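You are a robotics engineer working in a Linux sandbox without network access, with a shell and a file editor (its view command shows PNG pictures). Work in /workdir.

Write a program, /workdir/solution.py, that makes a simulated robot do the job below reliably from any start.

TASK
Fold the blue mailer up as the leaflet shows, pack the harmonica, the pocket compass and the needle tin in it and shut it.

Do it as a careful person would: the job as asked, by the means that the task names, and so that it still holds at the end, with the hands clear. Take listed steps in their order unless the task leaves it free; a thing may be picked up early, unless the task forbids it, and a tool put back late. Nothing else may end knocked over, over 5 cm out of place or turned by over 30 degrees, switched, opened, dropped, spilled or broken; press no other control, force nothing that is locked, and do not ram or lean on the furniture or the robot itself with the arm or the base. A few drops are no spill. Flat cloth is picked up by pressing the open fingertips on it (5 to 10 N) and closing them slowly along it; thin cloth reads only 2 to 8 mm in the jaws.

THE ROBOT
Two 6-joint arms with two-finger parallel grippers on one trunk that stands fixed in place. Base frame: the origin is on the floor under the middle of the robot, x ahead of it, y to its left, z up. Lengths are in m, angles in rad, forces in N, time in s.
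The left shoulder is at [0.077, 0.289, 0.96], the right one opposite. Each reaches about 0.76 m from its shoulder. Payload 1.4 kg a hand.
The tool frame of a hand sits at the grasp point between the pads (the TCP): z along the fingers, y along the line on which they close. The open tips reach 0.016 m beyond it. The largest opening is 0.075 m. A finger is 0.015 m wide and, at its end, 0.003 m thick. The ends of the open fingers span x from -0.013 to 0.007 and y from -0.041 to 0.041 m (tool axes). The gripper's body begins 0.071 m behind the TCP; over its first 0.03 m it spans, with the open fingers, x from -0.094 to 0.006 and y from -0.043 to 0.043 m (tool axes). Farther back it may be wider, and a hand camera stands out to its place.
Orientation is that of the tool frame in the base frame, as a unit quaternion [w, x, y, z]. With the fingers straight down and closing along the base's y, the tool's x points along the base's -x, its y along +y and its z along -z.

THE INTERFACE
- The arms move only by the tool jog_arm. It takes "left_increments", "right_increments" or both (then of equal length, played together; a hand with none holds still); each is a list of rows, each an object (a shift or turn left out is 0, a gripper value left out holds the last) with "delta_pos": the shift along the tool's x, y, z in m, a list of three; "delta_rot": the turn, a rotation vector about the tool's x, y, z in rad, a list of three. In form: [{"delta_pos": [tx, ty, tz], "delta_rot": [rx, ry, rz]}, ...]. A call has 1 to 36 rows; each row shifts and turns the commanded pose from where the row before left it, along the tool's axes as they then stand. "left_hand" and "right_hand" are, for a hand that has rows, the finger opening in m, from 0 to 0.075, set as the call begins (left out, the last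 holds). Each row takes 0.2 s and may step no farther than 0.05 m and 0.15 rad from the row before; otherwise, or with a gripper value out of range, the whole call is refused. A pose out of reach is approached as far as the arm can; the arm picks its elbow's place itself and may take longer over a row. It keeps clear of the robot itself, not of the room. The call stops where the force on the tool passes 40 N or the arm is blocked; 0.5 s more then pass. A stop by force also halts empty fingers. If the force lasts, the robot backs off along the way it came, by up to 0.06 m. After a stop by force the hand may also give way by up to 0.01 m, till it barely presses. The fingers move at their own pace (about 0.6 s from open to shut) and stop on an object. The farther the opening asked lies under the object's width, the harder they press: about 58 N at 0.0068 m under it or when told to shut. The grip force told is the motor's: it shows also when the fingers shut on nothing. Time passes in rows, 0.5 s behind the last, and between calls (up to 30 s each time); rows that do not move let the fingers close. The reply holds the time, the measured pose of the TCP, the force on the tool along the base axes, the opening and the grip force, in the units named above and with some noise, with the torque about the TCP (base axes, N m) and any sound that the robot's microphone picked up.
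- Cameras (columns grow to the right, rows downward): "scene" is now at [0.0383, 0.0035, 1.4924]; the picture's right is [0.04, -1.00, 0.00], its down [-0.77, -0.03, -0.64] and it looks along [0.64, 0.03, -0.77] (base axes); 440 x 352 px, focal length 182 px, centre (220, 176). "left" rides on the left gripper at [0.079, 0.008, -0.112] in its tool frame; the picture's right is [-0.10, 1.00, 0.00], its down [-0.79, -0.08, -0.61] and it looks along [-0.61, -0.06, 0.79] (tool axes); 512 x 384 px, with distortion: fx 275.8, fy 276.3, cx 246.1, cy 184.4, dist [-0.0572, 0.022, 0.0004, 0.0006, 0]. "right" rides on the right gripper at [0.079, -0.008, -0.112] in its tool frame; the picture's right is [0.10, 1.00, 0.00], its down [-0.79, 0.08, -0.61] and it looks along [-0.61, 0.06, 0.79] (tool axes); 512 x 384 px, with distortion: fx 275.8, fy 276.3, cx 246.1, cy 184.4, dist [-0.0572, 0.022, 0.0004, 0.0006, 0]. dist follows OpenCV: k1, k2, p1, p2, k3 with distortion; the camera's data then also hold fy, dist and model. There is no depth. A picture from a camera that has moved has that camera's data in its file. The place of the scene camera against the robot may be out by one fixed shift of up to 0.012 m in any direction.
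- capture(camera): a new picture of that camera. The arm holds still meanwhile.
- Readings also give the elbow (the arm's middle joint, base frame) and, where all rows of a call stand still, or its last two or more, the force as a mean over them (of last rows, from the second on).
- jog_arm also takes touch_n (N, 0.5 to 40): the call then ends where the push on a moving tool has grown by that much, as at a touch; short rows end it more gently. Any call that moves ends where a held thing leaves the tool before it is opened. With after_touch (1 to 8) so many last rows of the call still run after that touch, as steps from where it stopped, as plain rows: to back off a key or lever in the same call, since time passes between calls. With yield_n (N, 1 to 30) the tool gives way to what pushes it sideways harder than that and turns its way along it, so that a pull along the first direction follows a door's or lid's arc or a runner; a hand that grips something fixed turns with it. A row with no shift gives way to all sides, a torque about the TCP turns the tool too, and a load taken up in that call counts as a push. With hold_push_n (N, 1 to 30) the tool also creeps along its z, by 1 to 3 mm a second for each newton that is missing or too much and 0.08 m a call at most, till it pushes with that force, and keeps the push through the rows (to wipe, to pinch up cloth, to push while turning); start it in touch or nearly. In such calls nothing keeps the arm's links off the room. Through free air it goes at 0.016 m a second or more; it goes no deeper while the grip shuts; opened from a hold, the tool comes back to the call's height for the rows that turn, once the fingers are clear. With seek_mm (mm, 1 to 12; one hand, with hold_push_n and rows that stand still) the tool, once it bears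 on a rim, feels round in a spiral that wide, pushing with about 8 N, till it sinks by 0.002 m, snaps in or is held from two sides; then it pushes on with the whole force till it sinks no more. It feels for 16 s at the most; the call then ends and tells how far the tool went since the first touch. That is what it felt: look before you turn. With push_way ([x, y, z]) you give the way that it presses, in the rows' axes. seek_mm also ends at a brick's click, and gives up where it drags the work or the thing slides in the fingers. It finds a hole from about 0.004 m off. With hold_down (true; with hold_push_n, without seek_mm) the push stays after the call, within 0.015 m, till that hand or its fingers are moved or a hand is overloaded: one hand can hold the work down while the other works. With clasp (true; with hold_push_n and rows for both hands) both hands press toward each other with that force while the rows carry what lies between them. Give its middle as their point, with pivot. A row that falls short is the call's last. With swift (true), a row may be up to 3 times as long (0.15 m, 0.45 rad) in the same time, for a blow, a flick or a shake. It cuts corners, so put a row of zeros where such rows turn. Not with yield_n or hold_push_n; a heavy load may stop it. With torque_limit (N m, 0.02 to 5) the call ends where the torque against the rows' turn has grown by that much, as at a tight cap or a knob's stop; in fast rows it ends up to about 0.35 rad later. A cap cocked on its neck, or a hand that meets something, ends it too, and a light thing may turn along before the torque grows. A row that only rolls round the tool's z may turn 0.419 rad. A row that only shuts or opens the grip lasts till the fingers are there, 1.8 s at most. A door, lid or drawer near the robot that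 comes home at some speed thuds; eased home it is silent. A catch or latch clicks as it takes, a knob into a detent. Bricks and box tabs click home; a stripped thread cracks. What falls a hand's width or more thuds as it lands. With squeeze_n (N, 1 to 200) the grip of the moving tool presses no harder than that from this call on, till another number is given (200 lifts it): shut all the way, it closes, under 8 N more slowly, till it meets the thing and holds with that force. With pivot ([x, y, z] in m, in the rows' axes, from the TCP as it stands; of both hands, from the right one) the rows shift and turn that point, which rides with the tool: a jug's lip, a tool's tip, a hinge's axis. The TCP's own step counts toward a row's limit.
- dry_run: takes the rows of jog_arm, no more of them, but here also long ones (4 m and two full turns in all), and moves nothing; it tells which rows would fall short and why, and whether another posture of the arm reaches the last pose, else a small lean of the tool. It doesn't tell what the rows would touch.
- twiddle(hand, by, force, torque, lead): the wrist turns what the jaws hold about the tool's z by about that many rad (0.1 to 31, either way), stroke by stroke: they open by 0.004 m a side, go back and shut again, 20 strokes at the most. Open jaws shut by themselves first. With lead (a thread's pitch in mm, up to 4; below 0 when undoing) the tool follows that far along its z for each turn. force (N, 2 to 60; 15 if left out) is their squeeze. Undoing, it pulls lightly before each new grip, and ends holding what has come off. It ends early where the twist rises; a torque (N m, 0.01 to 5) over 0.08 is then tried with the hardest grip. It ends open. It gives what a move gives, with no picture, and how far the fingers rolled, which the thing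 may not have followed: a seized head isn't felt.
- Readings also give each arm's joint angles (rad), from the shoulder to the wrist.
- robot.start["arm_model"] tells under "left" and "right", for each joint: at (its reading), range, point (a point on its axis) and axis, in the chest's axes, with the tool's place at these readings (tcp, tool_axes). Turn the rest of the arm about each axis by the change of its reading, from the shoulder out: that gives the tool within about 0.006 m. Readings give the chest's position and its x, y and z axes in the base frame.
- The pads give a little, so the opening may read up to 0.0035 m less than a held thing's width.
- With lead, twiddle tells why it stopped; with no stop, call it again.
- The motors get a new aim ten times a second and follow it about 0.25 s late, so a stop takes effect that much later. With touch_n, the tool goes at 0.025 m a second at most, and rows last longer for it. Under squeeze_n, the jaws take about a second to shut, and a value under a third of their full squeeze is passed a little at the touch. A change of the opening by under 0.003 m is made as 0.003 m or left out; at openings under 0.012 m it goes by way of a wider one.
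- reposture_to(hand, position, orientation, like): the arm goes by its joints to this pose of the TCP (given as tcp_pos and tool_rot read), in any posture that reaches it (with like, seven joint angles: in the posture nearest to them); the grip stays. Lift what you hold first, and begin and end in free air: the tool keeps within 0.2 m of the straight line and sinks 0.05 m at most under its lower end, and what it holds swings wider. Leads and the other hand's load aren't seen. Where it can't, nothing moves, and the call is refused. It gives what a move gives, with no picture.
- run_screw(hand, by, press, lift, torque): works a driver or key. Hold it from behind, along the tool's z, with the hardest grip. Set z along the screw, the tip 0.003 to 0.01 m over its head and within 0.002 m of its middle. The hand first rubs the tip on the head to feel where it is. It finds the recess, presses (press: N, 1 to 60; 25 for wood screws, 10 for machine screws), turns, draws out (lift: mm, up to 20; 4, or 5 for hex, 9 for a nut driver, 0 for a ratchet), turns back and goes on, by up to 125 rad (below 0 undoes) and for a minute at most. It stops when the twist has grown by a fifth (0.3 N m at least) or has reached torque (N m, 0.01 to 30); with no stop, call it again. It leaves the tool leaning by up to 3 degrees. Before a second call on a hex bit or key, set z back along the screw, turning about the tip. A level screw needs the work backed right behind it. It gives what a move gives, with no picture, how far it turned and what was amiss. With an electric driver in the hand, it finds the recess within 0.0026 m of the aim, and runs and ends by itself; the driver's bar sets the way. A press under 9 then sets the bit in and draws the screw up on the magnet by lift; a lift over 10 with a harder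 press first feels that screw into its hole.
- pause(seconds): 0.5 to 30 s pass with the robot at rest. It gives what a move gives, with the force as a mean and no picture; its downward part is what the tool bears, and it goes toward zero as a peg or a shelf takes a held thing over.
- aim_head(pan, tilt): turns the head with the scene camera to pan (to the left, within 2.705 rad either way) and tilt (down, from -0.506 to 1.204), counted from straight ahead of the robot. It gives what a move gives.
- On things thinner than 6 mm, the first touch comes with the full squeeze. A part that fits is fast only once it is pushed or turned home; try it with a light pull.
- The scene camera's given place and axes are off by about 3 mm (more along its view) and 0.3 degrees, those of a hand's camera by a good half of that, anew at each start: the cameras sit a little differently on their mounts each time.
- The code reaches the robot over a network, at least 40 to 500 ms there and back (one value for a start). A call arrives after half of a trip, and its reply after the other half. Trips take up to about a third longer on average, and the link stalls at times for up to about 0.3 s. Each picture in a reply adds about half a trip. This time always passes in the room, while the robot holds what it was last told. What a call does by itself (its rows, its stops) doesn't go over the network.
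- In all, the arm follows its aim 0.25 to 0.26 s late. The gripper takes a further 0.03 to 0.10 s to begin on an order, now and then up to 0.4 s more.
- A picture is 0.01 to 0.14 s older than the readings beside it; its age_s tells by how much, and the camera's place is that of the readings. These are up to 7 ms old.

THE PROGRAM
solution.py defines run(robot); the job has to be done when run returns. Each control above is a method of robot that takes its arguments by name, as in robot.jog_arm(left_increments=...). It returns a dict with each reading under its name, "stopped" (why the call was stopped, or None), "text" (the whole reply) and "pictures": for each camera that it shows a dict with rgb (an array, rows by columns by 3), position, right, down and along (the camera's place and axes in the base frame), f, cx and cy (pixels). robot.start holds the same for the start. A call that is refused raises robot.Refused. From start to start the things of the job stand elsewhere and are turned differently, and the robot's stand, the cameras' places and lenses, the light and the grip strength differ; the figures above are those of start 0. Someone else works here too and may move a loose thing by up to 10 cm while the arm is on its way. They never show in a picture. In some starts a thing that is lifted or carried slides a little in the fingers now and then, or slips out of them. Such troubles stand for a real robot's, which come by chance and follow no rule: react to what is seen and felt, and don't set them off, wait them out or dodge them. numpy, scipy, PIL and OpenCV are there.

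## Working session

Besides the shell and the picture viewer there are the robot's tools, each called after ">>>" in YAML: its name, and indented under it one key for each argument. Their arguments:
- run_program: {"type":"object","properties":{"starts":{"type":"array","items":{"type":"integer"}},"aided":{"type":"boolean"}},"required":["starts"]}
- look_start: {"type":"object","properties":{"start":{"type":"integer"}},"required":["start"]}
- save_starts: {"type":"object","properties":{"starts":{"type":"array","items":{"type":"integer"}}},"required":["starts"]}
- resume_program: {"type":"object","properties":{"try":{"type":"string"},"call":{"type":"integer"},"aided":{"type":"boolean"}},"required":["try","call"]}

Start 0 reads:
t: 0.0
left_tcp_pos: [0.3217, 0.0921, 0.95]
left_tool_rot: [0.001, 0.005, 1.0, 0.001]
left_ft_force: [0.7, 0.3, -0.1]
left_wrist_torque: [-0.02, 0.02, 0.0]
left_finger_gap: 0.075
left_gripper_force: 0.0
left_joint angles: [0.599, 0.379, 0.0, 1.491, 1.271, 1.573, 0.592]
left_elbow: [0.157, 0.2341, 1.205]
right_tcp_pos: [0.2503, -0.4761, 1.0179]
right_tool_rot: [0.003, 0.006, 1.0, -0.005]
right_ft_force: [1.3, 0.5, 0.5]
right_wrist_torque: [0.0, 0.02, -0.01]
right_finger_gap: 0.075
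right_gripper_force: 0.0
right_joint angles: [-0.644, 0.08, 0.0, 1.59, 1.461, 1.573, -0.632]
right_elbow: [0.0931, -0.3249, 1.2231]
chest position: [0.0001, -0.0001, 0.9601]
chest axes: [[1.0, -0.0004, 0.0], [0.0004, 1.0, 0.0], [0.0, 0.0, 1.0]]
head pan, tilt: [0.042, 0.88]
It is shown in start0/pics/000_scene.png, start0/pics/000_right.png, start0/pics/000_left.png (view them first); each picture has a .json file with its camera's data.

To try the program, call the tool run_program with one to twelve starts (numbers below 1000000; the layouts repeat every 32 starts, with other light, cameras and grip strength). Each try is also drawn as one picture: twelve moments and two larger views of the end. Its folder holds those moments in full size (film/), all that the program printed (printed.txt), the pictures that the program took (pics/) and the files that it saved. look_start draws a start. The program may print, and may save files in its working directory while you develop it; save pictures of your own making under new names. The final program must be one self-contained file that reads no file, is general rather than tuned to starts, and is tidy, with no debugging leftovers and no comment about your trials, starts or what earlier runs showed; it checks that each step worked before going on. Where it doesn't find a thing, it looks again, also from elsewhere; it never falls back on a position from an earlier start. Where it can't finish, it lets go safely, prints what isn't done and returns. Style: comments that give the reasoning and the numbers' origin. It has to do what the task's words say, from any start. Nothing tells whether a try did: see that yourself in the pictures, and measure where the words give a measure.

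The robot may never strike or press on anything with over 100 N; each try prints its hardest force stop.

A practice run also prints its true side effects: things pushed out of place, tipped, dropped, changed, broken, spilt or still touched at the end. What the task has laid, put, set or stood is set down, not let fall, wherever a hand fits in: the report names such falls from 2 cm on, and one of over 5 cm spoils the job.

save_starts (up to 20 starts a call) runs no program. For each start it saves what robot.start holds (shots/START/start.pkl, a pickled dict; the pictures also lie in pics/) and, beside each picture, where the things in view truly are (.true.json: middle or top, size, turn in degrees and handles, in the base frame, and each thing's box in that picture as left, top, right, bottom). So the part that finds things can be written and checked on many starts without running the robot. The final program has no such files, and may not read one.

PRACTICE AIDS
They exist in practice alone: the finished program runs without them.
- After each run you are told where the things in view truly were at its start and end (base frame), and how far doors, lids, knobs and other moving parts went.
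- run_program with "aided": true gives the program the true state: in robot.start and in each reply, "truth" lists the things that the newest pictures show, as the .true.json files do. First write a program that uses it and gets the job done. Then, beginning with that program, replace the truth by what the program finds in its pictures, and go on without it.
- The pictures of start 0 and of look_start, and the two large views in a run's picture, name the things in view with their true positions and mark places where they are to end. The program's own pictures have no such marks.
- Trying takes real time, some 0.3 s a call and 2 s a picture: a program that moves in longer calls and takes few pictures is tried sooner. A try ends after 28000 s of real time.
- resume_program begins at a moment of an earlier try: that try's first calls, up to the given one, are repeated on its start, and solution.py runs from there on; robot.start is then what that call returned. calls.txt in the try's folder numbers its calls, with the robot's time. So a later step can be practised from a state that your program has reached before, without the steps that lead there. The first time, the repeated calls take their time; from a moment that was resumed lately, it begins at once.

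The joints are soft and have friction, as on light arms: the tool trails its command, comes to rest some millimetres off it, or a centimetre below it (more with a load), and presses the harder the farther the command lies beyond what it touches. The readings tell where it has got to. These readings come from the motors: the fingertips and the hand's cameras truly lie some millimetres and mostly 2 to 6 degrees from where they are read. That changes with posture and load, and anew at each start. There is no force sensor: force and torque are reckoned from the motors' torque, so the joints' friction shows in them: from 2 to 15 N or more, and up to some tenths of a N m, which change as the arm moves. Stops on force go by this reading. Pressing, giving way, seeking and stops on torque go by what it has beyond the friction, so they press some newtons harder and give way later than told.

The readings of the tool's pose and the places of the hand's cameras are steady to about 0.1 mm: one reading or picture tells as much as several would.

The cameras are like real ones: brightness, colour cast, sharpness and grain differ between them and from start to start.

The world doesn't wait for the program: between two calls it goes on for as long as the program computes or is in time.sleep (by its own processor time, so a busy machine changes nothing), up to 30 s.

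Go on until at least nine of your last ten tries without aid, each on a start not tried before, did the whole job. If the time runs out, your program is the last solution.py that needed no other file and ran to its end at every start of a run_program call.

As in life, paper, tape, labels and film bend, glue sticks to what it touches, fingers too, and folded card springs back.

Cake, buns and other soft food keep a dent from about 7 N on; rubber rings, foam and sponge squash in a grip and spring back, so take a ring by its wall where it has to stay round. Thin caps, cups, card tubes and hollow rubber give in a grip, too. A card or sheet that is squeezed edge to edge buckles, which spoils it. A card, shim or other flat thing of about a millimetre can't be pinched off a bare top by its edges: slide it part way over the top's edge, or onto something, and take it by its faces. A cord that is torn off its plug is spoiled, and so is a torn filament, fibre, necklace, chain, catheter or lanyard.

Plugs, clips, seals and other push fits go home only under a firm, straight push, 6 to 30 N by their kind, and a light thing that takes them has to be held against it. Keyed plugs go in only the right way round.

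```bash
cd /workdir; ls -laR . | head -50; cat start0/pics/*.json; nproc; free -g; python3 -c "import cv2, scipy, numpy; print(cv2.__version__, scipy.__version__, numpy.__version__)"
```

```text
.:
total 16
drwxr-xr-x  4 agent agent 4096 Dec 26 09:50 .
drwxr-xr-x 22 root  root  4096 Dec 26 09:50 ..
drwxr-xr-x  2 agent agent 4096 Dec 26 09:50 pics
drwxr-xr-x  3 agent agent 4096 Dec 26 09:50 start0

./pics:
total 8
drwxr-xr-x 2 agent agent 4096 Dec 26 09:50 .
drwxr-xr-x 4 agent agent 4096 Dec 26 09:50 ..

./start0:
total 12
drwxr-xr-x 3 agent agent 4096 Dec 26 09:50 .
drwxr-xr-x 4 agent agent 4096 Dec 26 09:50 ..
drwxr-xr-x 2 agent agent 4096 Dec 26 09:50 pics

./start0/pics:
total 748
drwxr-xr-x 2 agent agent   4096 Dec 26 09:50 .
drwxr-xr-x 3 agent agent   4096 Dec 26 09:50 ..
-rw-r--r-- 1 agent agent    276 Jan  1  1970 000_left.json
-rw-r--r-- 1 agent agent 250186 Jan  1  1970 000_left.png
-rw-r--r-- 1 agent agent    277 Jan  1  1970 000_right.json
-rw-r--r-- 1 agent agent 258227 Jan  1  1970 000_right.png
-rw-r--r-- 1 agent agent    196 Jan  1  1970 000_scene.json
-rw-r--r-- 1 agent agent 227453 Jan  1  1970 000_scene.png
{"position": [0.2431, 0.1011, 1.0629], "right": [0.1061, 0.9943, 0.0024], "down": [0.7841, -0.0852, 0.6147], "along": [0.6114, -0.0633, -0.7887], "f": 275.8, "cx": 246.1, "cy": 184.4, "fy": 276.3, "dist": [-0.0572, 0.022, 0.0004, 0.0006, 0], "model": "radial", "age_s": 0.041}{"position": [0.1696, -0.4823, 1.1297], "right": [-0.0848, 0.9963, -0.0093], "down": [0.7826, 0.0724, 0.6183], "along": [0.6167, 0.0452, -0.7859], "f": 275.8, "cx": 246.1, "cy": 184.4, "fy": 276.3, "dist": [-0.0572, 0.022, 0.0004, 0.0006, 0], "model": "radial", "age_s": 0.049}{"position": [0.0383, 0.0035, 1.4924], "right": [0.0411, -0.9992, 0.0], "down": [-0.7693, -0.0316, -0.6381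], "along": [0.6376, 0.0262, -0.77], "f": 181.8, "cx": 220.0, "cy": 176.0, "age_s": 0.019}2
               total        used        free      shared  buff/cache   available
Mem:               3           0           3           0           0           3
Swap:              0           0           0
4.12.0 1.16.1 2.3.5
```

View /workdir/start0/pics/000_scene.png

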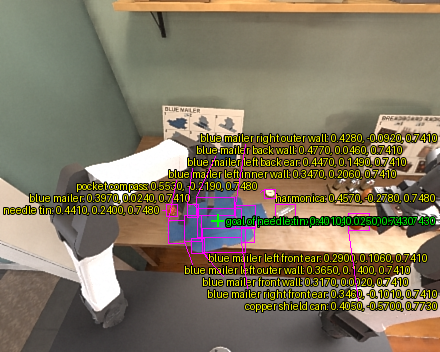

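View /workdir/start0/pics/000_right.png

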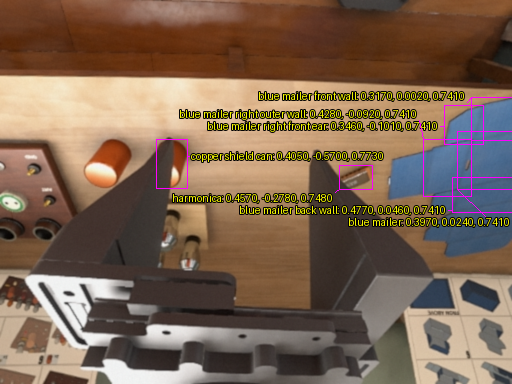

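View /workdir/start0/pics/000_left.png

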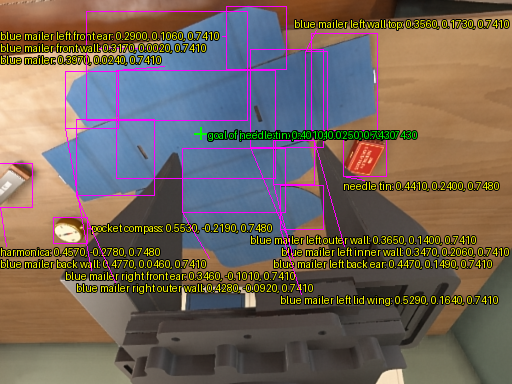

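>>> save_starts:
  starts: [0,1,2,3,4,5,6,7,8,9,10,11,12,13,14,15]

```text
shots/0: start.pkl, pics/000_scene.true.json, pics/000_right.true.json, pics/000_left.true.json
shots/1: start.pkl, pics/000_scene.true.json, pics/000_right.true.json, pics/000_left.true.json
shots/2: start.pkl, pics/000_scene.true.json, pics/000_right.true.json, pics/000_left.true.json
shots/3: start.pkl, pics/000_scene.true.json, pics/000_right.true.json, pics/000_left.true.json
shots/4: start.pkl, pics/000_scene.true.json, pics/000_right.true.json, pics/000_left.true.json
shots/5: start.pkl, pics/000_scene.true.json, pics/000_right.true.json, pics/000_left.true.json
shots/6: start.pkl, pics/000_scene.true.json, pics/000_right.true.json, pics/000_left.true.json
shots/7: start.pkl, pics/000_scene.true.json, pics/000_right.true.json, pics/000_left.true.json
shots/8: start.pkl, pics/000_scene.true.json, pics/000_right.true.json, pics/000_left.true.json
shots/9: start.pkl, pics/000_scene.true.json, pics/000_right.true.json, pics/000_left.true.json
shots/10: start.pkl, pics/000_scene.true.json, pics/000_right.true.json, pics/000_left.true.json
shots/11: start.pkl, pics/000_scene.true.json, pics/000_right.true.json, pics/000_left.true.json
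shots/12: start.pkl, pics/000_scene.true.json, pics/000_right.true.json, pics/000_left.true.json
shots/13: start.pkl, pics/000_scene.true.json, pics/000_right.true.json, pics/000_left.true.json
shots/14: start.pkl, pics/000_scene.true.json, pics/000_right.true.json, pics/000_left.true.json
shots/15: start.pkl, pics/000_scene.true.json, pics/000_right.true.json, pics/000_left.true.json
```

>>> look_start:
  start: 1

```text
t: 0.0
left_tcp_pos: [0.2879, 0.1691, 1.0206]
left_tool_rot: [-0.003, 0.002, 1.0, -0.004]
left_ft_force: [0.1, -0.2, 1.0]
left_wrist_torque: [-0.03, 0.0, -0.01]
left_finger_gap: 0.0751
left_gripper_force: 0.0
left_joint angles: [0.443, 0.126, 0.0, 1.531, 1.487, 1.56, 0.442]
left_elbow: [0.108, 0.277, 1.2219]
right_tcp_pos: [0.319, -0.0922, 0.9512]
right_tool_rot: [-0.003, -0.006, 1.0, 0.003]
right_ft_force: [0.1, 0.3, -0.4]
right_wrist_torque: [0.04, -0.01, 0.07]
right_finger_gap: 0.0751
right_gripper_force: 0.0
right_joint angles: [0.599, 0.372, 0.0, 1.499, 1.271, 1.562, 0.586]
right_elbow: [0.156, -0.235, 1.2059]
chest position: [-0.0, 0.0001, 0.9599]
chest axes: [[1.0, 0.0, 0.0], [0.0, 1.0, 0.0], [0.0, 0.0, 1.0]]
head pan, tilt: [0.161, 1.107]
pictures: runs/002_start1/pics/000_scene.png, runs/002_start1/pics/000_right.png, runs/002_start1/pics/000_left.png
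```

```bash
cd /workdir; ls shots/0 shots/0/pics; python3 - <<'E'
import json,pickle
for c in ['scene','left','right']:
    d=json.load(open(f'shots/0/pics/000_{c}.true.json'))
    print(c)
    if isinstance(d,list):
        for t in d: print('  ',t)
    else:
        for k,v in d.items():
            if isinstance(v,list):
                print(k)
                for t in v: print('  ',t)
            else: print(k,v)
s=pickle.load(open('shots/0/start.pkl','rb'))
for k,v in s.items():
    if k=='pictures':
        for c,p in v.items(): print(c,{a:(b if a!='rgb' else b.shape) for a,b in p.items()})
    else: print(k,repr(v))
E
```

```text
shots/0:
pics
start.pkl

shots/0/pics:
000_left.json
000_left.png
000_left.true.json
000_right.json
000_right.png
000_right.true.json
000_scene.json
000_scene.png
000_scene.true.json
scene
time_s 0.0
things
   {'name': 'blue mailer', 'centre': [0.397, 0.024, 0.741], 'size': [0.176, 0.103, 0.003], 'yaw': -75.0, 'tilt': 0, 'foot_top_z': [0.74, 0.743], 'box': [197, 208, 241, 237]}
   {'name': 'harmonica', 'centre': [0.457, -0.278, 0.748], 'size': [0.1, 0.027, 0.017], 'yaw': -58.0, 'tilt': 0, 'foot_top_z': [0.74, 0.757], 'box': [275, 204, 295, 219]}
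   {'name': 'blue mailer inside', 'top': [0.401, 0.025, 0.743], 'size': [0.132, 0.076], 'yaw': -75.0}
   {'name': 'pocket compass', 'centre': [0.553, -0.219, 0.748], 'size': [0.048, 0.054, 0.016], 'yaw': 12.0, 'tilt': 0, 'foot_top_z': [0.74, 0.756], 'box': [264, 189, 275, 198]}
   {'name': 'needle tin', 'centre': [0.441, 0.24, 0.748], 'size': [0.048, 0.036, 0.016], 'yaw': -14.0, 'tilt': 0, 'foot_top_z': [0.74, 0.756], 'box': [166, 204, 177, 216]}
   {'name': 'blue mailer left front ear', 'centre': [0.29, 0.106, 0.741], 'handles': [[0.289, 0.123, 0.741]], 'moves': 'turns', 'axis': [0.96, 0.26, 0.0], 'pivot': [0.294, 0.084, 0.741], 'now': -0.0, 'shut_open': [90.0, 0.0], 'box': [191, 238, 204, 253]}
   {'name': 'blue mailer left outer wall', 'centre': [0.365, 0.14, 0.741], 'moves': 'turns', 'axis': [0.96, 0.26, 0.0], 'pivot': [0.374, 0.109, 0.741], 'now': -0.0, 'shut_open': [90.0, 0.0], 'box': [184, 215, 201, 241]}
   {'name': 'blue mailer left wall top', 'centre': [0.356, 0.173, 0.741], 'moves': 'turns', 'axis': [0.96, 0.26, 0.0], 'pivot': [0.357, 0.17, 0.741], 'now': -0.0, 'shut_open': [90.0, 0.0]}
   {'name': 'blue mailer front wall', 'centre': [0.317, 0.002, 0.741], 'moves': 'turns', 'axis': [-0.26, 0.96, 0.0], 'pivot': [0.347, 0.01, 0.741], 'now': 0.0, 'shut_open': [90.0, 0.0], 'box': [202, 228, 245, 252]}
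   {'name': 'blue mailer left inner wall', 'centre': [0.347, 0.206, 0.741], 'handles': [[0.341, 0.229, 0.741]], 'moves': 'turns', 'axis': [0.96, 0.26, 0.0], 'pivot': [0.355, 0.176, 0.741], 'now': -0.0, 'shut_open': [90.0, 0.0], 'box': [168, 220, 184, 243]}
   {'name': 'blue mailer left back ear', 'centre': [0.447, 0.149, 0.741], 'handles': [[0.439, 0.164, 0.741]], 'moves': 'turns', 'axis': [0.96, 0.26, 0.0], 'pivot': [0.455, 0.128, 0.741], 'now': 0.0, 'shut_open': [90.0, 0.0], 'box': [187, 204, 198, 217]}
   {'name': 'blue mailer back wall', 'centre': [0.477, 0.046, 0.741], 'moves': 'turns', 'axis': [0.26, -0.96, 0.0], 'pivot': [0.447, 0.037, 0.741], 'now': -0.0, 'shut_open': [90.0, 0.0], 'box': [196, 197, 234, 215]}
   {'name': 'blue mailer right front ear', 'centre': [0.346, -0.101, 0.741], 'handles': [[0.355, -0.117, 0.741]], 'moves': 'turns', 'axis': [-0.96, -0.26, 0.0], 'pivot': [0.338, -0.08, 0.741], 'now': -0.0, 'shut_open': [90.0, 0.0], 'box': [241, 227, 254, 242]}
   {'name': 'blue mailer right outer wall', 'centre': [0.428, -0.092, 0.741], 'moves': 'turns', 'axis': [-0.96, -0.26, 0.0], 'pivot': [0.42, -0.061, 0.741], 'now': -0.0, 'shut_open': [90.0, 0.0], 'box': [235, 205, 255, 228]}
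   {'name': 'copper shield can', 'centre': [0.405, -0.57, 0.773], 'size': [0.049, 0.049, 0.066], 'yaw': -90.0, 'tilt': 0, 'foot_top_z': [0.74, 0.806], 'box': [348, 213, 369, 230]}
   {'name': 'blue mailer left lid wing', 'centre': [0.529, 0.164, 0.741], 'handles': [[0.532, 0.188, 0.741]], 'moves': 'turns', 'axis': [0.96, 0.26, 0.0], 'pivot': [0.534, 0.141, 0.741], 'now': 0.0, 'shut_open': [90.0, 0.0]}
left
time_s 0.0
things
   {'name': 'blue mailer', 'centre': [0.397, 0.024, 0.741], 'size': [0.176, 0.103, 0.003], 'yaw': -75.0, 'tilt': 0, 'foot_top_z': [0.74, 0.743], 'box': [116, 70, 275, 178]}
   {'name': 'harmonica', 'centre': [0.457, -0.278, 0.748], 'size': [0.1, 0.027, 0.017], 'yaw': -58.0, 'tilt': 0, 'foot_top_z': [0.74, 0.757], 'box': [-20, 163, 32, 207]}
   {'name': 'blue mailer inside', 'top': [0.401, 0.025, 0.743], 'size': [0.132, 0.076], 'yaw': -75.0}
   {'name': 'pocket compass', 'centre': [0.553, -0.219, 0.748], 'size': [0.048, 0.054, 0.016], 'yaw': 12.0, 'tilt': 0, 'foot_top_z': [0.74, 0.756], 'box': [53, 217, 87, 243]}
   {'name': 'needle tin', 'centre': [0.441, 0.24, 0.748], 'size': [0.048, 0.036, 0.016], 'yaw': -14.0, 'tilt': 0, 'foot_top_z': [0.74, 0.756], 'box': [343, 136, 386, 176]}
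   {'name': 'blue mailer left front ear', 'centre': [0.29, 0.106, 0.741], 'handles': [[0.289, 0.123, 0.741]], 'moves': 'turns', 'axis': [0.96, 0.26, 0.0], 'pivot': [0.294, 0.084, 0.741], 'now': -0.0, 'shut_open': [90.0, 0.0], 'box': [226, 6, 286, 69]}
   {'name': 'blue mailer left outer wall', 'centre': [0.365, 0.14, 0.741], 'moves': 'turns', 'axis': [0.96, 0.26, 0.0], 'pivot': [0.374, 0.109, 0.741], 'now': -0.0, 'shut_open': [90.0, 0.0], 'box': [250, 49, 323, 147]}
   {'name': 'blue mailer left wall top', 'centre': [0.356, 0.173, 0.741], 'moves': 'turns', 'axis': [0.96, 0.26, 0.0], 'pivot': [0.357, 0.17, 0.741], 'now': -0.0, 'shut_open': [90.0, 0.0], 'box': [305, 51, 327, 132]}
   {'name': 'blue mailer front wall', 'centre': [0.317, 0.002, 0.741], 'moves': 'turns', 'axis': [-0.26, 0.96, 0.0], 'pivot': [0.347, 0.01, 0.741], 'now': 0.0, 'shut_open': [90.0, 0.0], 'box': [86, 11, 247, 120]}
   {'name': 'blue mailer left inner wall', 'centre': [0.347, 0.206, 0.741], 'handles': [[0.341, 0.229, 0.741]], 'moves': 'turns', 'axis': [0.96, 0.26, 0.0], 'pivot': [0.355, 0.176, 0.741], 'now': -0.0, 'shut_open': [90.0, 0.0], 'box': [311, 33, 377, 130]}
   {'name': 'blue mailer left back ear', 'centre': [0.447, 0.149, 0.741], 'handles': [[0.439, 0.164, 0.741]], 'moves': 'turns', 'axis': [0.96, 0.26, 0.0], 'pivot': [0.455, 0.128, 0.741], 'now': 0.0, 'shut_open': [90.0, 0.0], 'box': [273, 140, 314, 184]}
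   {'name': 'blue mailer back wall', 'centre': [0.477, 0.046, 0.741], 'moves': 'turns', 'axis': [0.26, -0.96, 0.0], 'pivot': [0.447, 0.037, 0.741], 'now': -0.0, 'shut_open': [90.0, 0.0], 'box': [182, 148, 285, 212]}
   {'name': 'blue mailer right front ear', 'centre': [0.346, -0.101, 0.741], 'handles': [[0.355, -0.117, 0.741]], 'moves': 'turns', 'axis': [-0.96, -0.26, 0.0], 'pivot': [0.338, -0.08, 0.741], 'now': -0.0, 'shut_open': [90.0, 0.0], 'box': [65, 71, 118, 128]}
   {'name': 'blue mailer right outer wall', 'centre': [0.428, -0.092, 0.741], 'moves': 'turns', 'axis': [-0.96, -0.26, 0.0], 'pivot': [0.42, -0.061, 0.741], 'now': -0.0, 'shut_open': [90.0, 0.0], 'box': [76, 119, 154, 195]}
   {'name': 'copper shield can', 'centre': [0.405, -0.57, 0.773], 'size': [0.049, 0.049, 0.066], 'yaw': -90.0, 'tilt': 0, 'foot_top_z': [0.74, 0.806]}
   {'name': 'blue mailer left lid wing', 'centre': [0.529, 0.164, 0.741], 'handles': [[0.532, 0.188, 0.741]], 'moves': 'turns', 'axis': [0.96, 0.26, 0.0], 'pivot': [0.534, 0.141, 0.741], 'now': 0.0, 'shut_open': [90.0, 0.0], 'box': [280, 185, 323, 229]}
right
time_s 0.0
things
   {'name': 'blue mailer', 'centre': [0.397, 0.024, 0.741], 'size': [0.176, 0.103, 0.003], 'yaw': -75.0, 'tilt': 0, 'foot_top_z': [0.74, 0.743], 'box': [457, 131, 514, 189]}
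   {'name': 'harmonica', 'centre': [0.457, -0.278, 0.748], 'size': [0.1, 0.027, 0.017], 'yaw': -58.0, 'tilt': 0, 'foot_top_z': [0.74, 0.757], 'box': [339, 165, 372, 189]}
   {'name': 'blue mailer inside', 'top': [0.401, 0.025, 0.743], 'size': [0.132, 0.076], 'yaw': -75.0}
   {'name': 'pocket compass', 'centre': [0.553, -0.219, 0.748], 'size': [0.048, 0.054, 0.016], 'yaw': 12.0, 'tilt': 0, 'foot_top_z': [0.74, 0.756]}
   {'name': 'needle tin', 'centre': [0.441, 0.24, 0.748], 'size': [0.048, 0.036, 0.016], 'yaw': -14.0, 'tilt': 0, 'foot_top_z': [0.74, 0.756]}
   {'name': 'blue mailer left front ear', 'centre': [0.29, 0.106, 0.741], 'handles': [[0.289, 0.123, 0.741]], 'moves': 'turns', 'axis': [0.96, 0.26, 0.0], 'pivot': [0.294, 0.084, 0.741], 'now': -0.0, 'shut_open': [90.0, 0.0]}
   {'name': 'blue mailer left outer wall', 'centre': [0.365, 0.14, 0.741], 'moves': 'turns', 'axis': [0.96, 0.26, 0.0], 'pivot': [0.374, 0.109, 0.741], 'now': -0.0, 'shut_open': [90.0, 0.0]}
   {'name': 'blue mailer left wall top', 'centre': [0.356, 0.173, 0.741], 'moves': 'turns', 'axis': [0.96, 0.26, 0.0], 'pivot': [0.357, 0.17, 0.741], 'now': -0.0, 'shut_open': [90.0, 0.0]}
   {'name': 'blue mailer front wall', 'centre': [0.317, 0.002, 0.741], 'moves': 'turns', 'axis': [-0.26, 0.96, 0.0], 'pivot': [0.347, 0.01, 0.741], 'now': 0.0, 'shut_open': [90.0, 0.0], 'box': [471, 97, 514, 140]}
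   {'name': 'blue mailer left inner wall', 'centre': [0.347, 0.206, 0.741], 'handles': [[0.341, 0.229, 0.741]], 'moves': 'turns', 'axis': [0.96, 0.26, 0.0], 'pivot': [0.355, 0.176, 0.741], 'now': -0.0, 'shut_open': [90.0, 0.0]}
   {'name': 'blue mailer left back ear', 'centre': [0.447, 0.149, 0.741], 'handles': [[0.439, 0.164, 0.741]], 'moves': 'turns', 'axis': [0.96, 0.26, 0.0], 'pivot': [0.455, 0.128, 0.741], 'now': 0.0, 'shut_open': [90.0, 0.0]}
   {'name': 'blue mailer back wall', 'centre': [0.477, 0.046, 0.741], 'moves': 'turns', 'axis': [0.26, -0.96, 0.0], 'pivot': [0.447, 0.037, 0.741], 'now': -0.0, 'shut_open': [90.0, 0.0], 'box': [452, 177, 514, 212]}
   {'name': 'blue mailer right front ear', 'centre': [0.346, -0.101, 0.741], 'handles': [[0.355, -0.117, 0.741]], 'moves': 'turns', 'axis': [-0.96, -0.26, 0.0], 'pivot': [0.338, -0.08, 0.741], 'now': -0.0, 'shut_open': [90.0, 0.0], 'box': [444, 105, 483, 144]}
   {'name': 'blue mailer right outer wall', 'centre': [0.428, -0.092, 0.741], 'moves': 'turns', 'axis': [-0.96, -0.26, 0.0], 'pivot': [0.42, -0.061, 0.741], 'now': -0.0, 'shut_open': [90.0, 0.0], 'box': [423, 139, 471, 196]}
   {'name': 'copper shield can', 'centre': [0.405, -0.57, 0.773], 'size': [0.049, 0.049, 0.066], 'yaw': -90.0, 'tilt': 0, 'foot_top_z': [0.74, 0.806], 'box': [156, 139, 187, 188]}
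   {'name': 'blue mailer left lid wing', 'centre': [0.529, 0.164, 0.741], 'handles': [[0.532, 0.188, 0.741]], 'moves': 'turns', 'axis': [0.96, 0.26, 0.0], 'pivot': [0.534, 0.141, 0.741], 'now': 0.0, 'shut_open': [90.0, 0.0]}
stopped None
text 't: 0.0\nleft_tcp_pos: [0.3217, 0.0921, 0.95]\nleft_tool_rot: [0.001, 0.005, 1.0, 0.001]\nleft_ft_force: [0.7, 0.3, -0.1]\nleft_wrist_torque: [-0.02, 0.02, 0.0]\nleft_finger_gap: 0.075\nleft_gripper_force: 0.0\nleft_joint angles: [0.599, 0.379, 0.0, 1.491, 1.271, 1.573, 0.592]\nleft_elbow: [0.157, 0.2341, 1.205]\nright_tcp_pos: [0.2503, -0.4761, 1.0179]\nright_tool_rot: [0.003, 0.006, 1.0, -0.005]\nright_ft_force: [1.3, 0.5, 0.5]\nright_wrist_torque: [0.0, 0.02, -0.01]\nright_finger_gap: 0.075\nright_gripper_force: 0.0\nright_joint angles: [-0.644, 0.08, 0.0, 1.59, 1.461, 1.573, -0.632]\nright_elbow: [0.0931, -0.3249, 1.2231]\nchest position: [0.0001, -0.0001, 0.9601]\nchest axes: [[1.0, -0.0004, 0.0], [0.0004, 1.0, 0.0], [0.0, 0.0, 1.0]]\nhead pan, tilt: [0.042, 0.88]'
t 0.0
left_tcp_pos [0.3217, 0.0921, 0.95]
left_tool_rot [0.001, 0.005, 1.0, 0.001]
left_ft_force [0.7, 0.3, -0.1]
left_wrist_torque [-0.02, 0.02, 0.0]
left_finger_gap 0.075
left_gripper_force 0.0
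left_joint angles [0.599, 0.379, 0.0, 1.491, 1.271, 1.573, 0.592]
left_elbow [0.157, 0.2341, 1.205]
right_tcp_pos [0.2503, -0.4761, 1.0179]
right_tool_rot [0.003, 0.006, 1.0, -0.005]
right_ft_force [1.3, 0.5, 0.5]
right_wrist_torque [0.0, 0.02, -0.01]
right_finger_gap 0.075
right_gripper_force 0.0
right_joint angles [-0.644, 0.08, 0.0, 1.59, 1.461, 1.573, -0.632]
right_elbow [0.0931, -0.3249, 1.2231]
chest position [0.0001, -0.0001, 0.9601]
chest axes [[1.0, -0.0004, 0.0], [0.0004, 1.0, 0.0], [0.0, 0.0, 1.0]]
head pan, tilt [0.042, 0.88]
scene {'position': array([0.0383, 0.0035, 1.4924]), 'right': array([ 0.0411, -0.9992,  0.    ]), 'down': array([-0.7693, -0.0316, -0.6381]), 'along': array([ 0.6376,  0.0262, -0.77  ]), 'f': 181.8, 'cx': 220.0, 'cy': 176.0, 'age_s': 0.019, 'rgb': (352, 440, 3)}
right {'position': array([ 0.1696, -0.4823,  1.1297]), 'right': array([-0.0848,  0.9963, -0.0093]), 'down': array([0.7826, 0.0724, 0.6183]), 'along': array([ 0.6167,  0.0452, -0.7859]), 'f': 275.8, 'cx': 246.1, 'cy': 184.4, 'fy': 276.3, 'dist': array([-0.0572,  0.022 ,  0.0004,  0.0006,  0.    ]), 'model': 'radial', 'age_s': 0.049, 'rgb': (384, 512, 3)}
left {'position': array([0.2431, 0.1011, 1.0629]), 'right': array([0.1061, 0.9943, 0.0024]), 'down': array([ 0.7841, -0.0852,  0.6147]), 'along': array([ 0.6114, -0.0633, -0.7887]), 'f': 275.8, 'cx': 246.1, 'cy': 184.4, 'fy': 276.3, 'dist': array([-0.0572,  0.022 ,  0.0004,  0.0006,  0.    ]), 'model': 'radial', 'age_s': 0.041, 'rgb': (384, 512, 3)}
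arm_model {'left': {'at': [0.59882, 0.37961, 0.0, 1.49051, 1.2706, 1.57324, 0.59097], 'range': [[-2.58309, 3.01942], [-1.53589, 2.05949], [0.0, 0.0], [0.03491, 3.05433], [-1.53589, 1.53589], [0.03491, 3.10669], [-2.05949, 2.05949]], 'point': [[0.06, 0.3, -0.0409], [0.0765, 0.2887, 0.0], [0.0765, 0.2887, 0.0], [0.1573, 0.2336, 0.2452], [0.3653, 0.0916, 0.2303], [0.398, 0.0694, 0.1564], [0.3654, 0.0917, 0.121]], 'axis': [[0.0, 0.0, -1.0], [0.5636, 0.826, 0.0], [0.0, 0.0, 0.0], [0.5636, 0.826, 0.0], [0.5636, 0.826, 0.0], [0.826, -0.5636, 0.001], [-0.0022, -0.0015, 1.0]], 'slides': [False, False, False, False, False, False, False], 'tcp': [0.3217, 0.0922, -0.0101], 'tool_axes': [[-1.0, 0.0078, -0.0022], [0.0078, 1.0, 0.0015], [0.0022, 0.0015, -1.0]]}, 'right': {'at': [-0.64385, 0.07994, 0.0, 1.58982, 1.46084, 1.57324, -0.63216], 'range': [[-2.58309, 3.01942], [-1.53589, 2.05949], [0.0, 0.0], [0.03491, 3.05433], [-1.53589, 1.53589], [0.03491, 3.10669], [-2.05949, 2.05949]], 'point': [[0.06, -0.3, -0.0409], [0.076, -0.312, 0.0], [0.076, -0.312, 0.0], [0.0929, -0.3246, 0.2632], [0.2926, -0.4745, 0.2987], [0.3248, -0.4987, 0.2251], [0.2935, -0.4753, 0.1894]], 'axis': [[0.0, 0.0, 1.0], [0.6002, 0.7998, 0.0], [0.0, 0.0, 0.0], [0.6002, 0.7998, 0.0], [0.6002, 0.7998, 0.0], [-0.7998, 0.6002, -0.0111], [0.0075, -0.0086, -0.9999]], 'slides': [False, False, False, False, False, False, False], 'tcp': [0.2505, -0.476, 0.0581], 'tool_axes': [[-0.9999, 0.0117, -0.0076], [0.0118, 0.9999, -0.0085], [0.0075, -0.0086, -0.9999]]}}
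```

View /workdir/runs/002_start1/pics/000_scene.png

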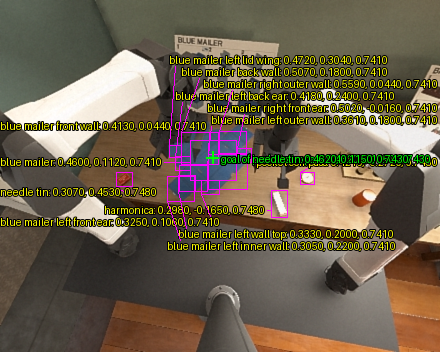

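```bash
cd /workdir; mkdir -p v; cat > tab.py <<'E'
import json,pickle,sys,glob,numpy as np
from PIL import Image
N=sorted(int(p.split('/')[1]) for p in glob.glob('shots/*'))
for n in N:
    th={}
    for c in ['scene','left','right']:
        for t in json.load(open(f'shots/{n}/pics/000_{c}.true.json'))['things']: th[t['name']]=t
    s=pickle.load(open(f'shots/{n}/start.pkl','rb'))
    print(n,'L',s['left_tcp_pos'],'R',s['right_tcp_pos'],s['head pan, tilt'],s['chest position'])
    for k,t in th.items():
        if k=='blue mailer' or not k.startswith('blue mailer'): print('    ',k,t.get('centre'),t.get('size'),t.get('yaw'))
ims=[Image.open(f'shots/{n}/pics/000_scene.png') for n in N[:16]]
W=Image.new('RGB',(440*4,352*4))
for i,m in enumerate(ims): W.paste(m,(i%4*440,i//4*352))
W.save('v/scenes.png')
E
python3 tab.py
```

```text
0 L [0.3217, 0.0921, 0.95] R [0.2503, -0.4761, 1.0179] [0.042, 0.88] [0.0001, -0.0001, 0.9601]
     blue mailer [0.397, 0.024, 0.741] [0.176, 0.103, 0.003] -75.0
     harmonica [0.457, -0.278, 0.748] [0.1, 0.027, 0.017] -58.0
     pocket compass [0.553, -0.219, 0.748] [0.048, 0.054, 0.016] 12.0
     needle tin [0.441, 0.24, 0.748] [0.048, 0.036, 0.016] -14.0
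     copper shield can [0.405, -0.57, 0.773] [0.049, 0.049, 0.066] -90.0
1 L [0.2879, 0.1691, 1.0206] R [0.319, -0.0922, 0.9512] [0.161, 1.107] [-0.0, 0.0001, 0.9599]
     blue mailer [0.46, 0.112, 0.741] [0.176, 0.103, 0.003] -35.0
     harmonica [0.298, -0.165, 0.748] [0.1, 0.027, 0.017] -158.0
     pocket compass [0.421, -0.272, 0.748] [0.048, 0.054, 0.016] 25.0
     needle tin [0.307, 0.453, 0.748] [0.048, 0.036, 0.016] 146.0
2 L [0.3409, 0.2009, 0.9511] R [0.3672, -0.4579, 0.9519] [0.136, 1.03] [-0.0002, 0.0, 0.9601]
     blue mailer [0.453, 0.195, 0.741] [0.176, 0.103, 0.003] -161.0
     harmonica [0.585, -0.193, 0.748] [0.1, 0.027, 0.017] -74.0
     pocket compass [0.447, -0.135, 0.748] [0.048, 0.054, 0.016] 41.0
     needle tin [0.533, 0.422, 0.748] [0.048, 0.036, 0.016] 115.0
     copper shield can [0.355, -0.61, 0.773] [0.049, 0.049, 0.066] -90.0
     silvered amplifier tube [0.543, -0.499, 0.79] [0.038, 0.038, 0.09] -90.0
     amber detector tube [0.477, -0.598, 0.79] [0.038, 0.038, 0.09] -90.0
3 L [0.3449, 0.1934, 0.9726] R [0.2553, -0.0904, 1.0103] [0.11, 1.068] [0.0001, 0.0001, 0.96]
     blue mailer [0.475, 0.105, 0.741] [0.176, 0.103, 0.003] -94.0
     harmonica [0.5, -0.221, 0.748] [0.1, 0.027, 0.017] -31.0
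     pocket compass [0.356, -0.31, 0.748] [0.048, 0.054, 0.016] 62.0
     needle tin [0.379, 0.451, 0.748] [0.048, 0.036, 0.016] 154.0
4 L [0.3222, 0.0901, 0.9501] R [0.3254, -0.2605, 0.9498] [-0.082, 1.093] [0.0001, 0.0001, 0.96]
     blue mailer [0.323, -0.031, 0.741] [0.176, 0.103, 0.003] -105.0
     harmonica [0.415, -0.311, 0.748] [0.1, 0.027, 0.017] -53.0
     pocket compass [0.562, -0.34, 0.748] [0.048, 0.054, 0.016] -72.0
     needle tin [0.265, 0.284, 0.748] [0.048, 0.036, 0.016] 21.0
5 L [0.3071, 0.1319, 0.952] R [0.2923, -0.1613, 1.0096] [0.126, 1.061] [-0.0001, -0.0001, 0.9602]
     blue mailer [0.454, -0.012, 0.741] [0.176, 0.103, 0.003] -37.0
     harmonica [0.422, -0.254, 0.748] [0.1, 0.027, 0.017] 62.0
     pocket compass [0.555, -0.207, 0.748] [0.048, 0.054, 0.016] -112.0
     needle tin [0.378, 0.35, 0.748] [0.048, 0.036, 0.016] 15.0
6 L [0.3221, 0.0795, 0.9532] R [0.334, -0.2084, 0.9507] [-0.094, 1.047] [-0.0001, 0.0001, 0.9599]
     blue mailer [0.488, -0.032, 0.741] [0.176, 0.103, 0.003] -156.0
     harmonica [0.371, -0.204, 0.748] [0.1, 0.027, 0.017] 18.0
     pocket compass [0.561, -0.352, 0.748] [0.048, 0.054, 0.016] -64.0
     needle tin [0.396, 0.155, 0.748] [0.048, 0.036, 0.016] -142.0
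7 L [0.318, 0.094, 0.9509] R [0.3187, -0.2319, 0.9497] [-0.19, 1.066] [0.0001, 0.0001, 0.9602]
     blue mailer [0.348, -0.014, 0.741] [0.176, 0.103, 0.003] -104.0
     harmonica [0.426, -0.325, 0.748] [0.1, 0.027, 0.017] 121.0
     pocket compass [0.546, -0.238, 0.748] [0.048, 0.054, 0.016] -8.0
     needle tin [0.523, 0.148, 0.748] [0.048, 0.036, 0.016] 46.0
8 L [0.3585, 0.1621, 0.9505] R [0.3115, -0.1123, 0.9507] [0.051, 1.042] [0.0001, -0.0, 0.9599]
     blue mailer [0.359, 0.073, 0.741] [0.176, 0.103, 0.003] -116.0
     harmonica [0.427, -0.227, 0.748] [0.1, 0.027, 0.017] 0.0
     pocket compass [0.369, -0.34, 0.748] [0.048, 0.054, 0.016] 133.0
     needle tin [0.305, 0.317, 0.748] [0.048, 0.036, 0.016] -153.0
9 L [0.2876, 0.1688, 1.0115] R [0.2562, -0.0851, 1.0005] [0.182, 1.114] [-0.0001, -0.0001, 0.96]
     blue mailer [0.376, 0.114, 0.741] [0.176, 0.103, 0.003] -56.0
     harmonica [0.458, -0.251, 0.748] [0.1, 0.027, 0.017] -102.0
     pocket compass [0.449, -0.14, 0.748] [0.048, 0.054, 0.016] -20.0
     needle tin [0.356, 0.363, 0.748] [0.048, 0.036, 0.016] -154.0
10 L [0.3355, 0.2098, 0.9498] R [0.2534, -0.0978, 1.0158] [0.052, 1.122] [-0.0, 0.0, 0.9601]
     blue mailer [0.415, 0.092, 0.741] [0.176, 0.103, 0.003] -70.0
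     harmonica [0.272, -0.144, 0.748] [0.1, 0.027, 0.017] -65.0
     pocket compass [0.431, -0.195, 0.748] [0.048, 0.054, 0.016] -89.0
     needle tin [0.492, 0.34, 0.748] [0.048, 0.036, 0.016] -174.0
11 L [0.3094, 0.1181, 0.9502] R [0.3685, -0.2147, 0.9495] [-0.286, 0.908] [-0.0002, 0.0001, 0.96]
     blue mailer [0.398, 0.012, 0.741] [0.176, 0.103, 0.003] -60.0
     harmonica [0.365, -0.355, 0.748] [0.1, 0.027, 0.017] 167.0
     pocket compass [0.509, -0.278, 0.748] [0.048, 0.054, 0.016] 79.0
     needle tin [0.494, 0.296, 0.748] [0.048, 0.036, 0.016] -158.0
12 L [0.323, 0.0913, 0.9508] R [0.3038, -0.1337, 0.9987] [-0.033, 0.935] [-0.0, 0.0, 0.9602]
     blue mailer [0.476, -0.004, 0.741] [0.176, 0.103, 0.003] -138.0
     harmonica [0.5, -0.299, 0.748] [0.1, 0.027, 0.017] 115.0
     pocket compass [0.403, -0.316, 0.748] [0.048, 0.054, 0.016] -62.0
     needle tin [0.422, 0.386, 0.748] [0.048, 0.036, 0.016] 76.0
13 L [0.2876, 0.1706, 1.013] R [0.3106, -0.1208, 0.9506] [0.045, 1.04] [0.0001, 0.0001, 0.96]
     blue mailer [0.469, 0.072, 0.741] [0.176, 0.103, 0.003] -18.0
     harmonica [0.422, -0.323, 0.748] [0.1, 0.027, 0.017] 170.0
     pocket compass [0.459, -0.174, 0.748] [0.048, 0.054, 0.016] 68.0
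     needle tin [0.533, 0.516, 0.748] [0.048, 0.036, 0.016] 133.0
14 L [0.3638, 0.2342, 0.9507] R [0.314, -0.1059, 0.9518] [0.161, 1.023] [-0.0, 0.0001, 0.9601]
     blue mailer [0.486, 0.125, 0.741] [0.176, 0.103, 0.003] -118.0
     harmonica [0.476, -0.245, 0.748] [0.1, 0.027, 0.017] -156.0
     pocket compass [0.612, -0.134, 0.748] [0.048, 0.054, 0.016] 122.0
     needle tin [0.476, 0.37, 0.748] [0.048, 0.036, 0.016] -9.0
15 L [0.3213, 0.0807, 0.9522] R [0.2958, -0.2624, 1.025] [-0.332, 1.098] [-0.0001, 0.0002, 0.9598]
     blue mailer [0.447, -0.031, 0.741] [0.176, 0.103, 0.003] 114.0
     harmonica [0.502, -0.357, 0.748] [0.1, 0.027, 0.017] 116.0
     pocket compass [0.395, -0.366, 0.748] [0.048, 0.054, 0.016] -18.0
     needle tin [0.592, 0.126, 0.748] [0.048, 0.036, 0.016] 149.0
```

View /workdir/v/scenes.png

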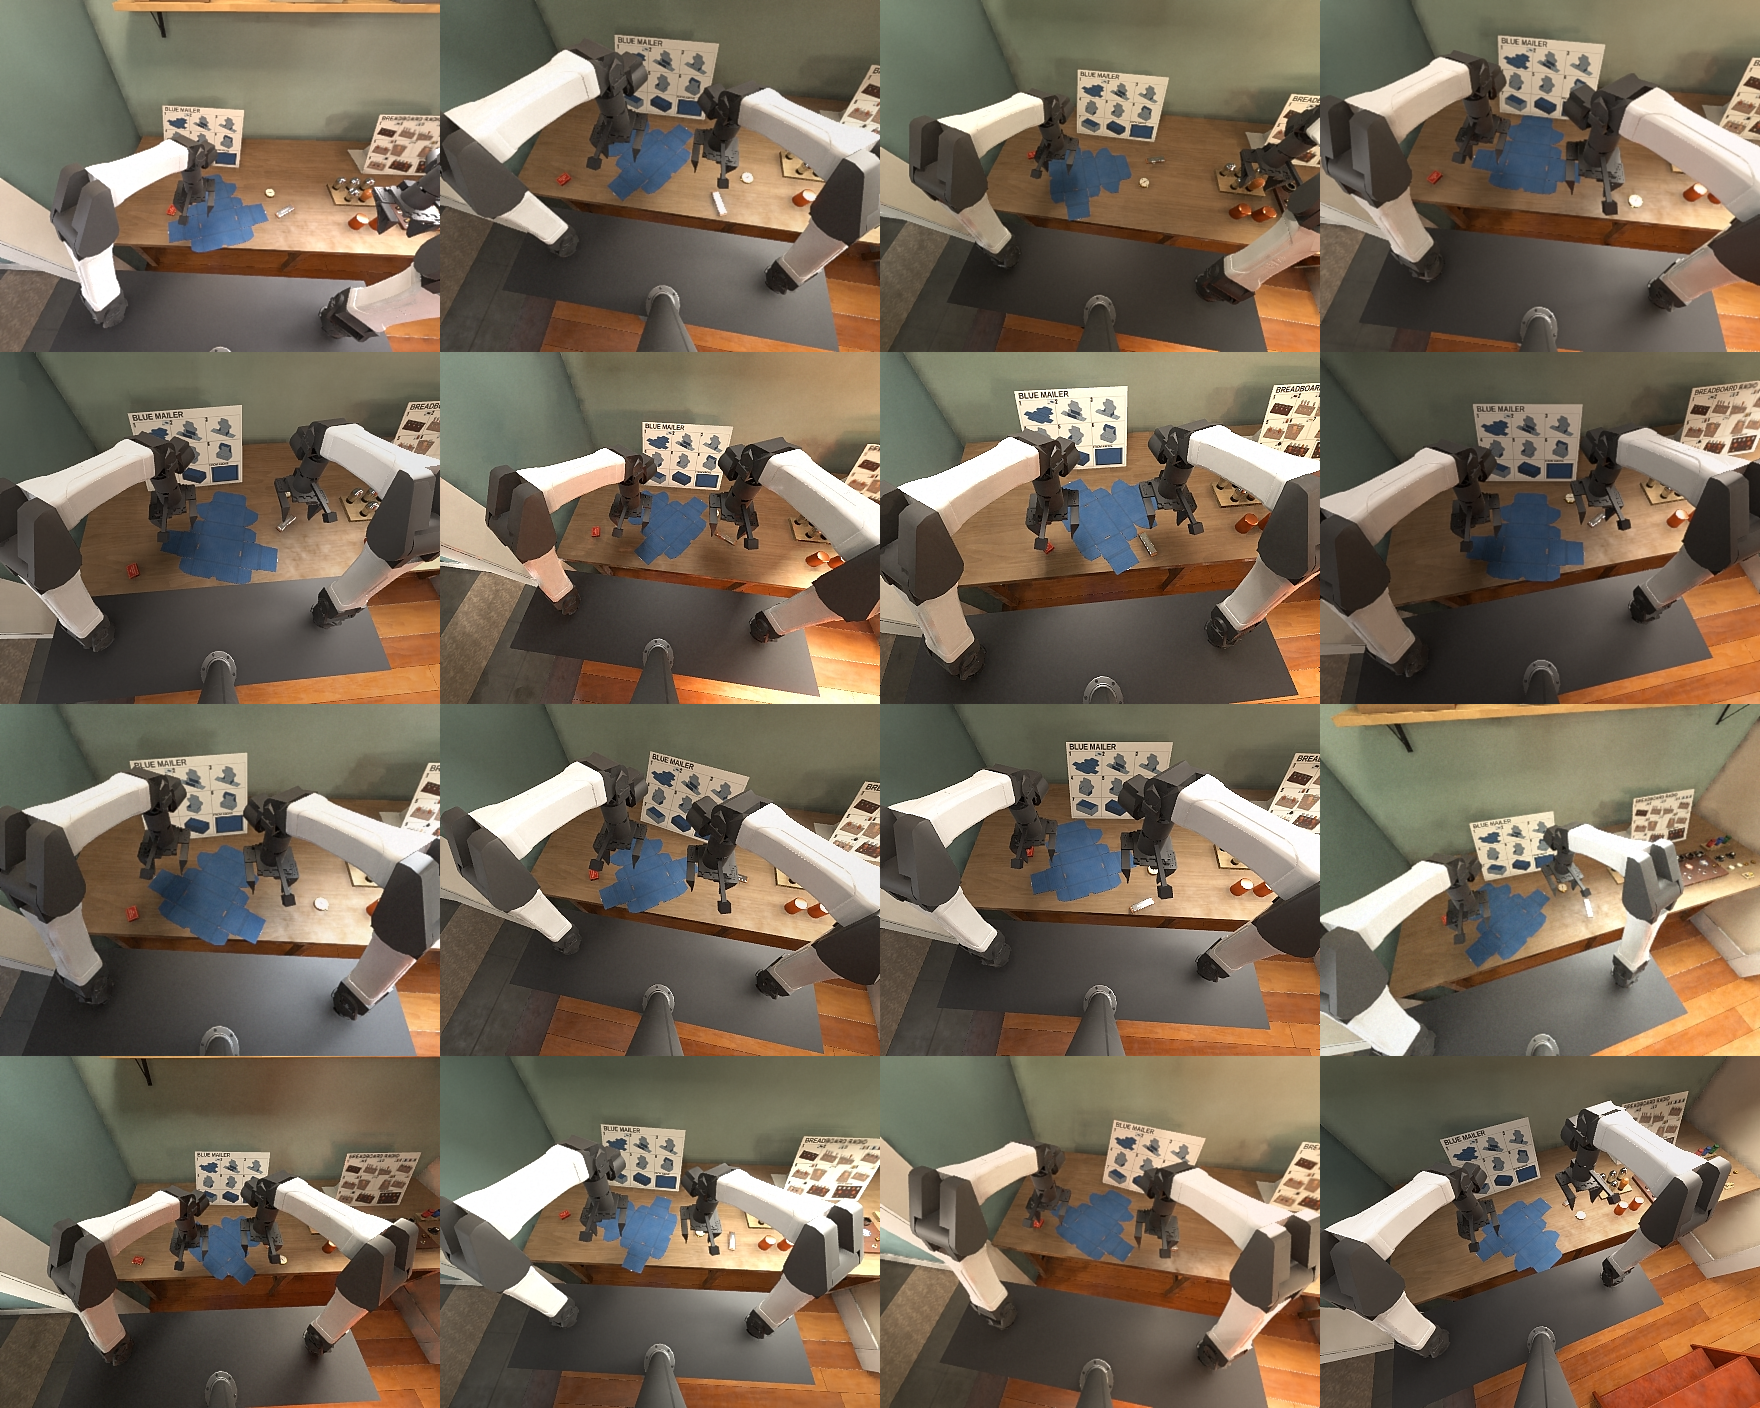

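>>> save_starts:
  starts: [16,17,18,19,20,21,22,23,24,25,26,27,28,29,30,31]

```text
shots/16: start.pkl, pics/000_scene.true.json, pics/000_right.true.json, pics/000_left.true.json
shots/17: start.pkl, pics/000_scene.true.json, pics/000_right.true.json, pics/000_left.true.json
shots/18: start.pkl, pics/000_scene.true.json, pics/000_right.true.json, pics/000_left.true.json
shots/19: start.pkl, pics/000_scene.true.json, pics/000_right.true.json, pics/000_left.true.json
shots/20: start.pkl, pics/000_scene.true.json, pics/000_right.true.json, pics/000_left.true.json
shots/21: start.pkl, pics/000_scene.true.json, pics/000_right.true.json, pics/000_left.true.json
shots/22: start.pkl, pics/000_scene.true.json, pics/000_right.true.json, pics/000_left.true.json
shots/23: start.pkl, pics/000_scene.true.json, pics/000_right.true.json, pics/000_left.true.json
shots/24: start.pkl, pics/000_scene.true.json, pics/000_right.true.json, pics/000_left.true.json
shots/25: start.pkl, pics/000_scene.true.json, pics/000_right.true.json, pics/000_left.true.json
shots/26: start.pkl, pics/000_scene.true.json, pics/000_right.true.json, pics/000_left.true.json
shots/27: start.pkl, pics/000_scene.true.json, pics/000_right.true.json, pics/000_left.true.json
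shots/28: start.pkl, pics/000_scene.true.json, pics/000_right.true.json, pics/000_left.true.json
shots/29: start.pkl, pics/000_scene.true.json, pics/000_right.true.json, pics/000_left.true.json
shots/30: start.pkl, pics/000_scene.true.json, pics/000_right.true.json, pics/000_left.true.json
shots/31: start.pkl, pics/000_scene.true.json, pics/000_right.true.json, pics/000_left.true.json
```

```bash
cd /workdir; cat > solution.py <<'E'
import numpy as np, pickle
from scipy.spatial.transform import Rotation as Rot
def R_of(q): return Rot.from_quat([q[1],q[2],q[3],q[0]]).as_matrix()
def Rz(a): return Rot.from_euler('z',a,degrees=True).as_matrix()
def Ry(a): return Rot.from_euler('y',a,degrees=True).as_matrix()
DOWN=np.diag([-1.,1,-1])
def run(robot):
    s=robot.start
    cmd={h:(np.array(s[h+'_tcp_pos']),R_of(s[h+'_tool_rot'])) for h in('left','right')}
    def go(h,p,R,**k):
        p=np.array(p,float);p0,R0=cmd[h]
        rv=Rot.from_matrix(R0.T@R).as_rotvec()
        n=int(max(1,np.ceil(np.linalg.norm(p-p0)/0.03),np.ceil(np.linalg.norm(rv)/0.12)))
        rows=[];Rc=R0
        for i in range(n):
            rows.append({'delta_pos':list(Rc.T@(p-p0)/n),'delta_rot':list(rv/n)})
            Rc=Rc@Rot.from_rotvec(rv/n).as_matrix()
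        r=robot.jog_arm(**{h+'_increments':rows},**k)
        cmd[h]=(p,R)
        print('go',h,p,'err',np.round(np.array(r[h+'_tcp_pos'])-p,4),np.round(np.degrees(Rot.from_matrix(R_of(r[h+'_tool_rot'])@R.T).as_rotvec()),2),r['stopped'],list(r['pictures']))
        return r
    print(s.get('truth'))
    r=go('left',[0.45,0.12,1.05],Ry(-35)@DOWN); print(r['text']); print(r.keys())
    robot.capture(camera='left')
    r=go('left',[0.55,0.12,1.05],Ry(-20)@DOWN)
    robot.capture(camera='left')
    r=go('left',[0.62,0.12,1.0],Ry(-20)@DOWN)
    robot.capture(camera='left')
    r=go('left',[0.62,0.2,1.0],Ry(-20)@DOWN)
    robot.capture(camera='left')
    r=go('left',[0.62,0.04,1.0],Ry(-20)@DOWN)
    robot.capture(camera='left')
    r=go('left',[0.32,0.05,1.0],Ry(10)@DOWN)
    robot.capture(camera='left')
    r=go('left',[0.3,0.35,1.0],DOWN)
    r=robot.aim_head(pan=0.1,tilt=0.9); print(r['text'])
    r=robot.capture(camera='scene'); print(r['text']); print(r.get('truth'))
E
```

```text
(no output)
```

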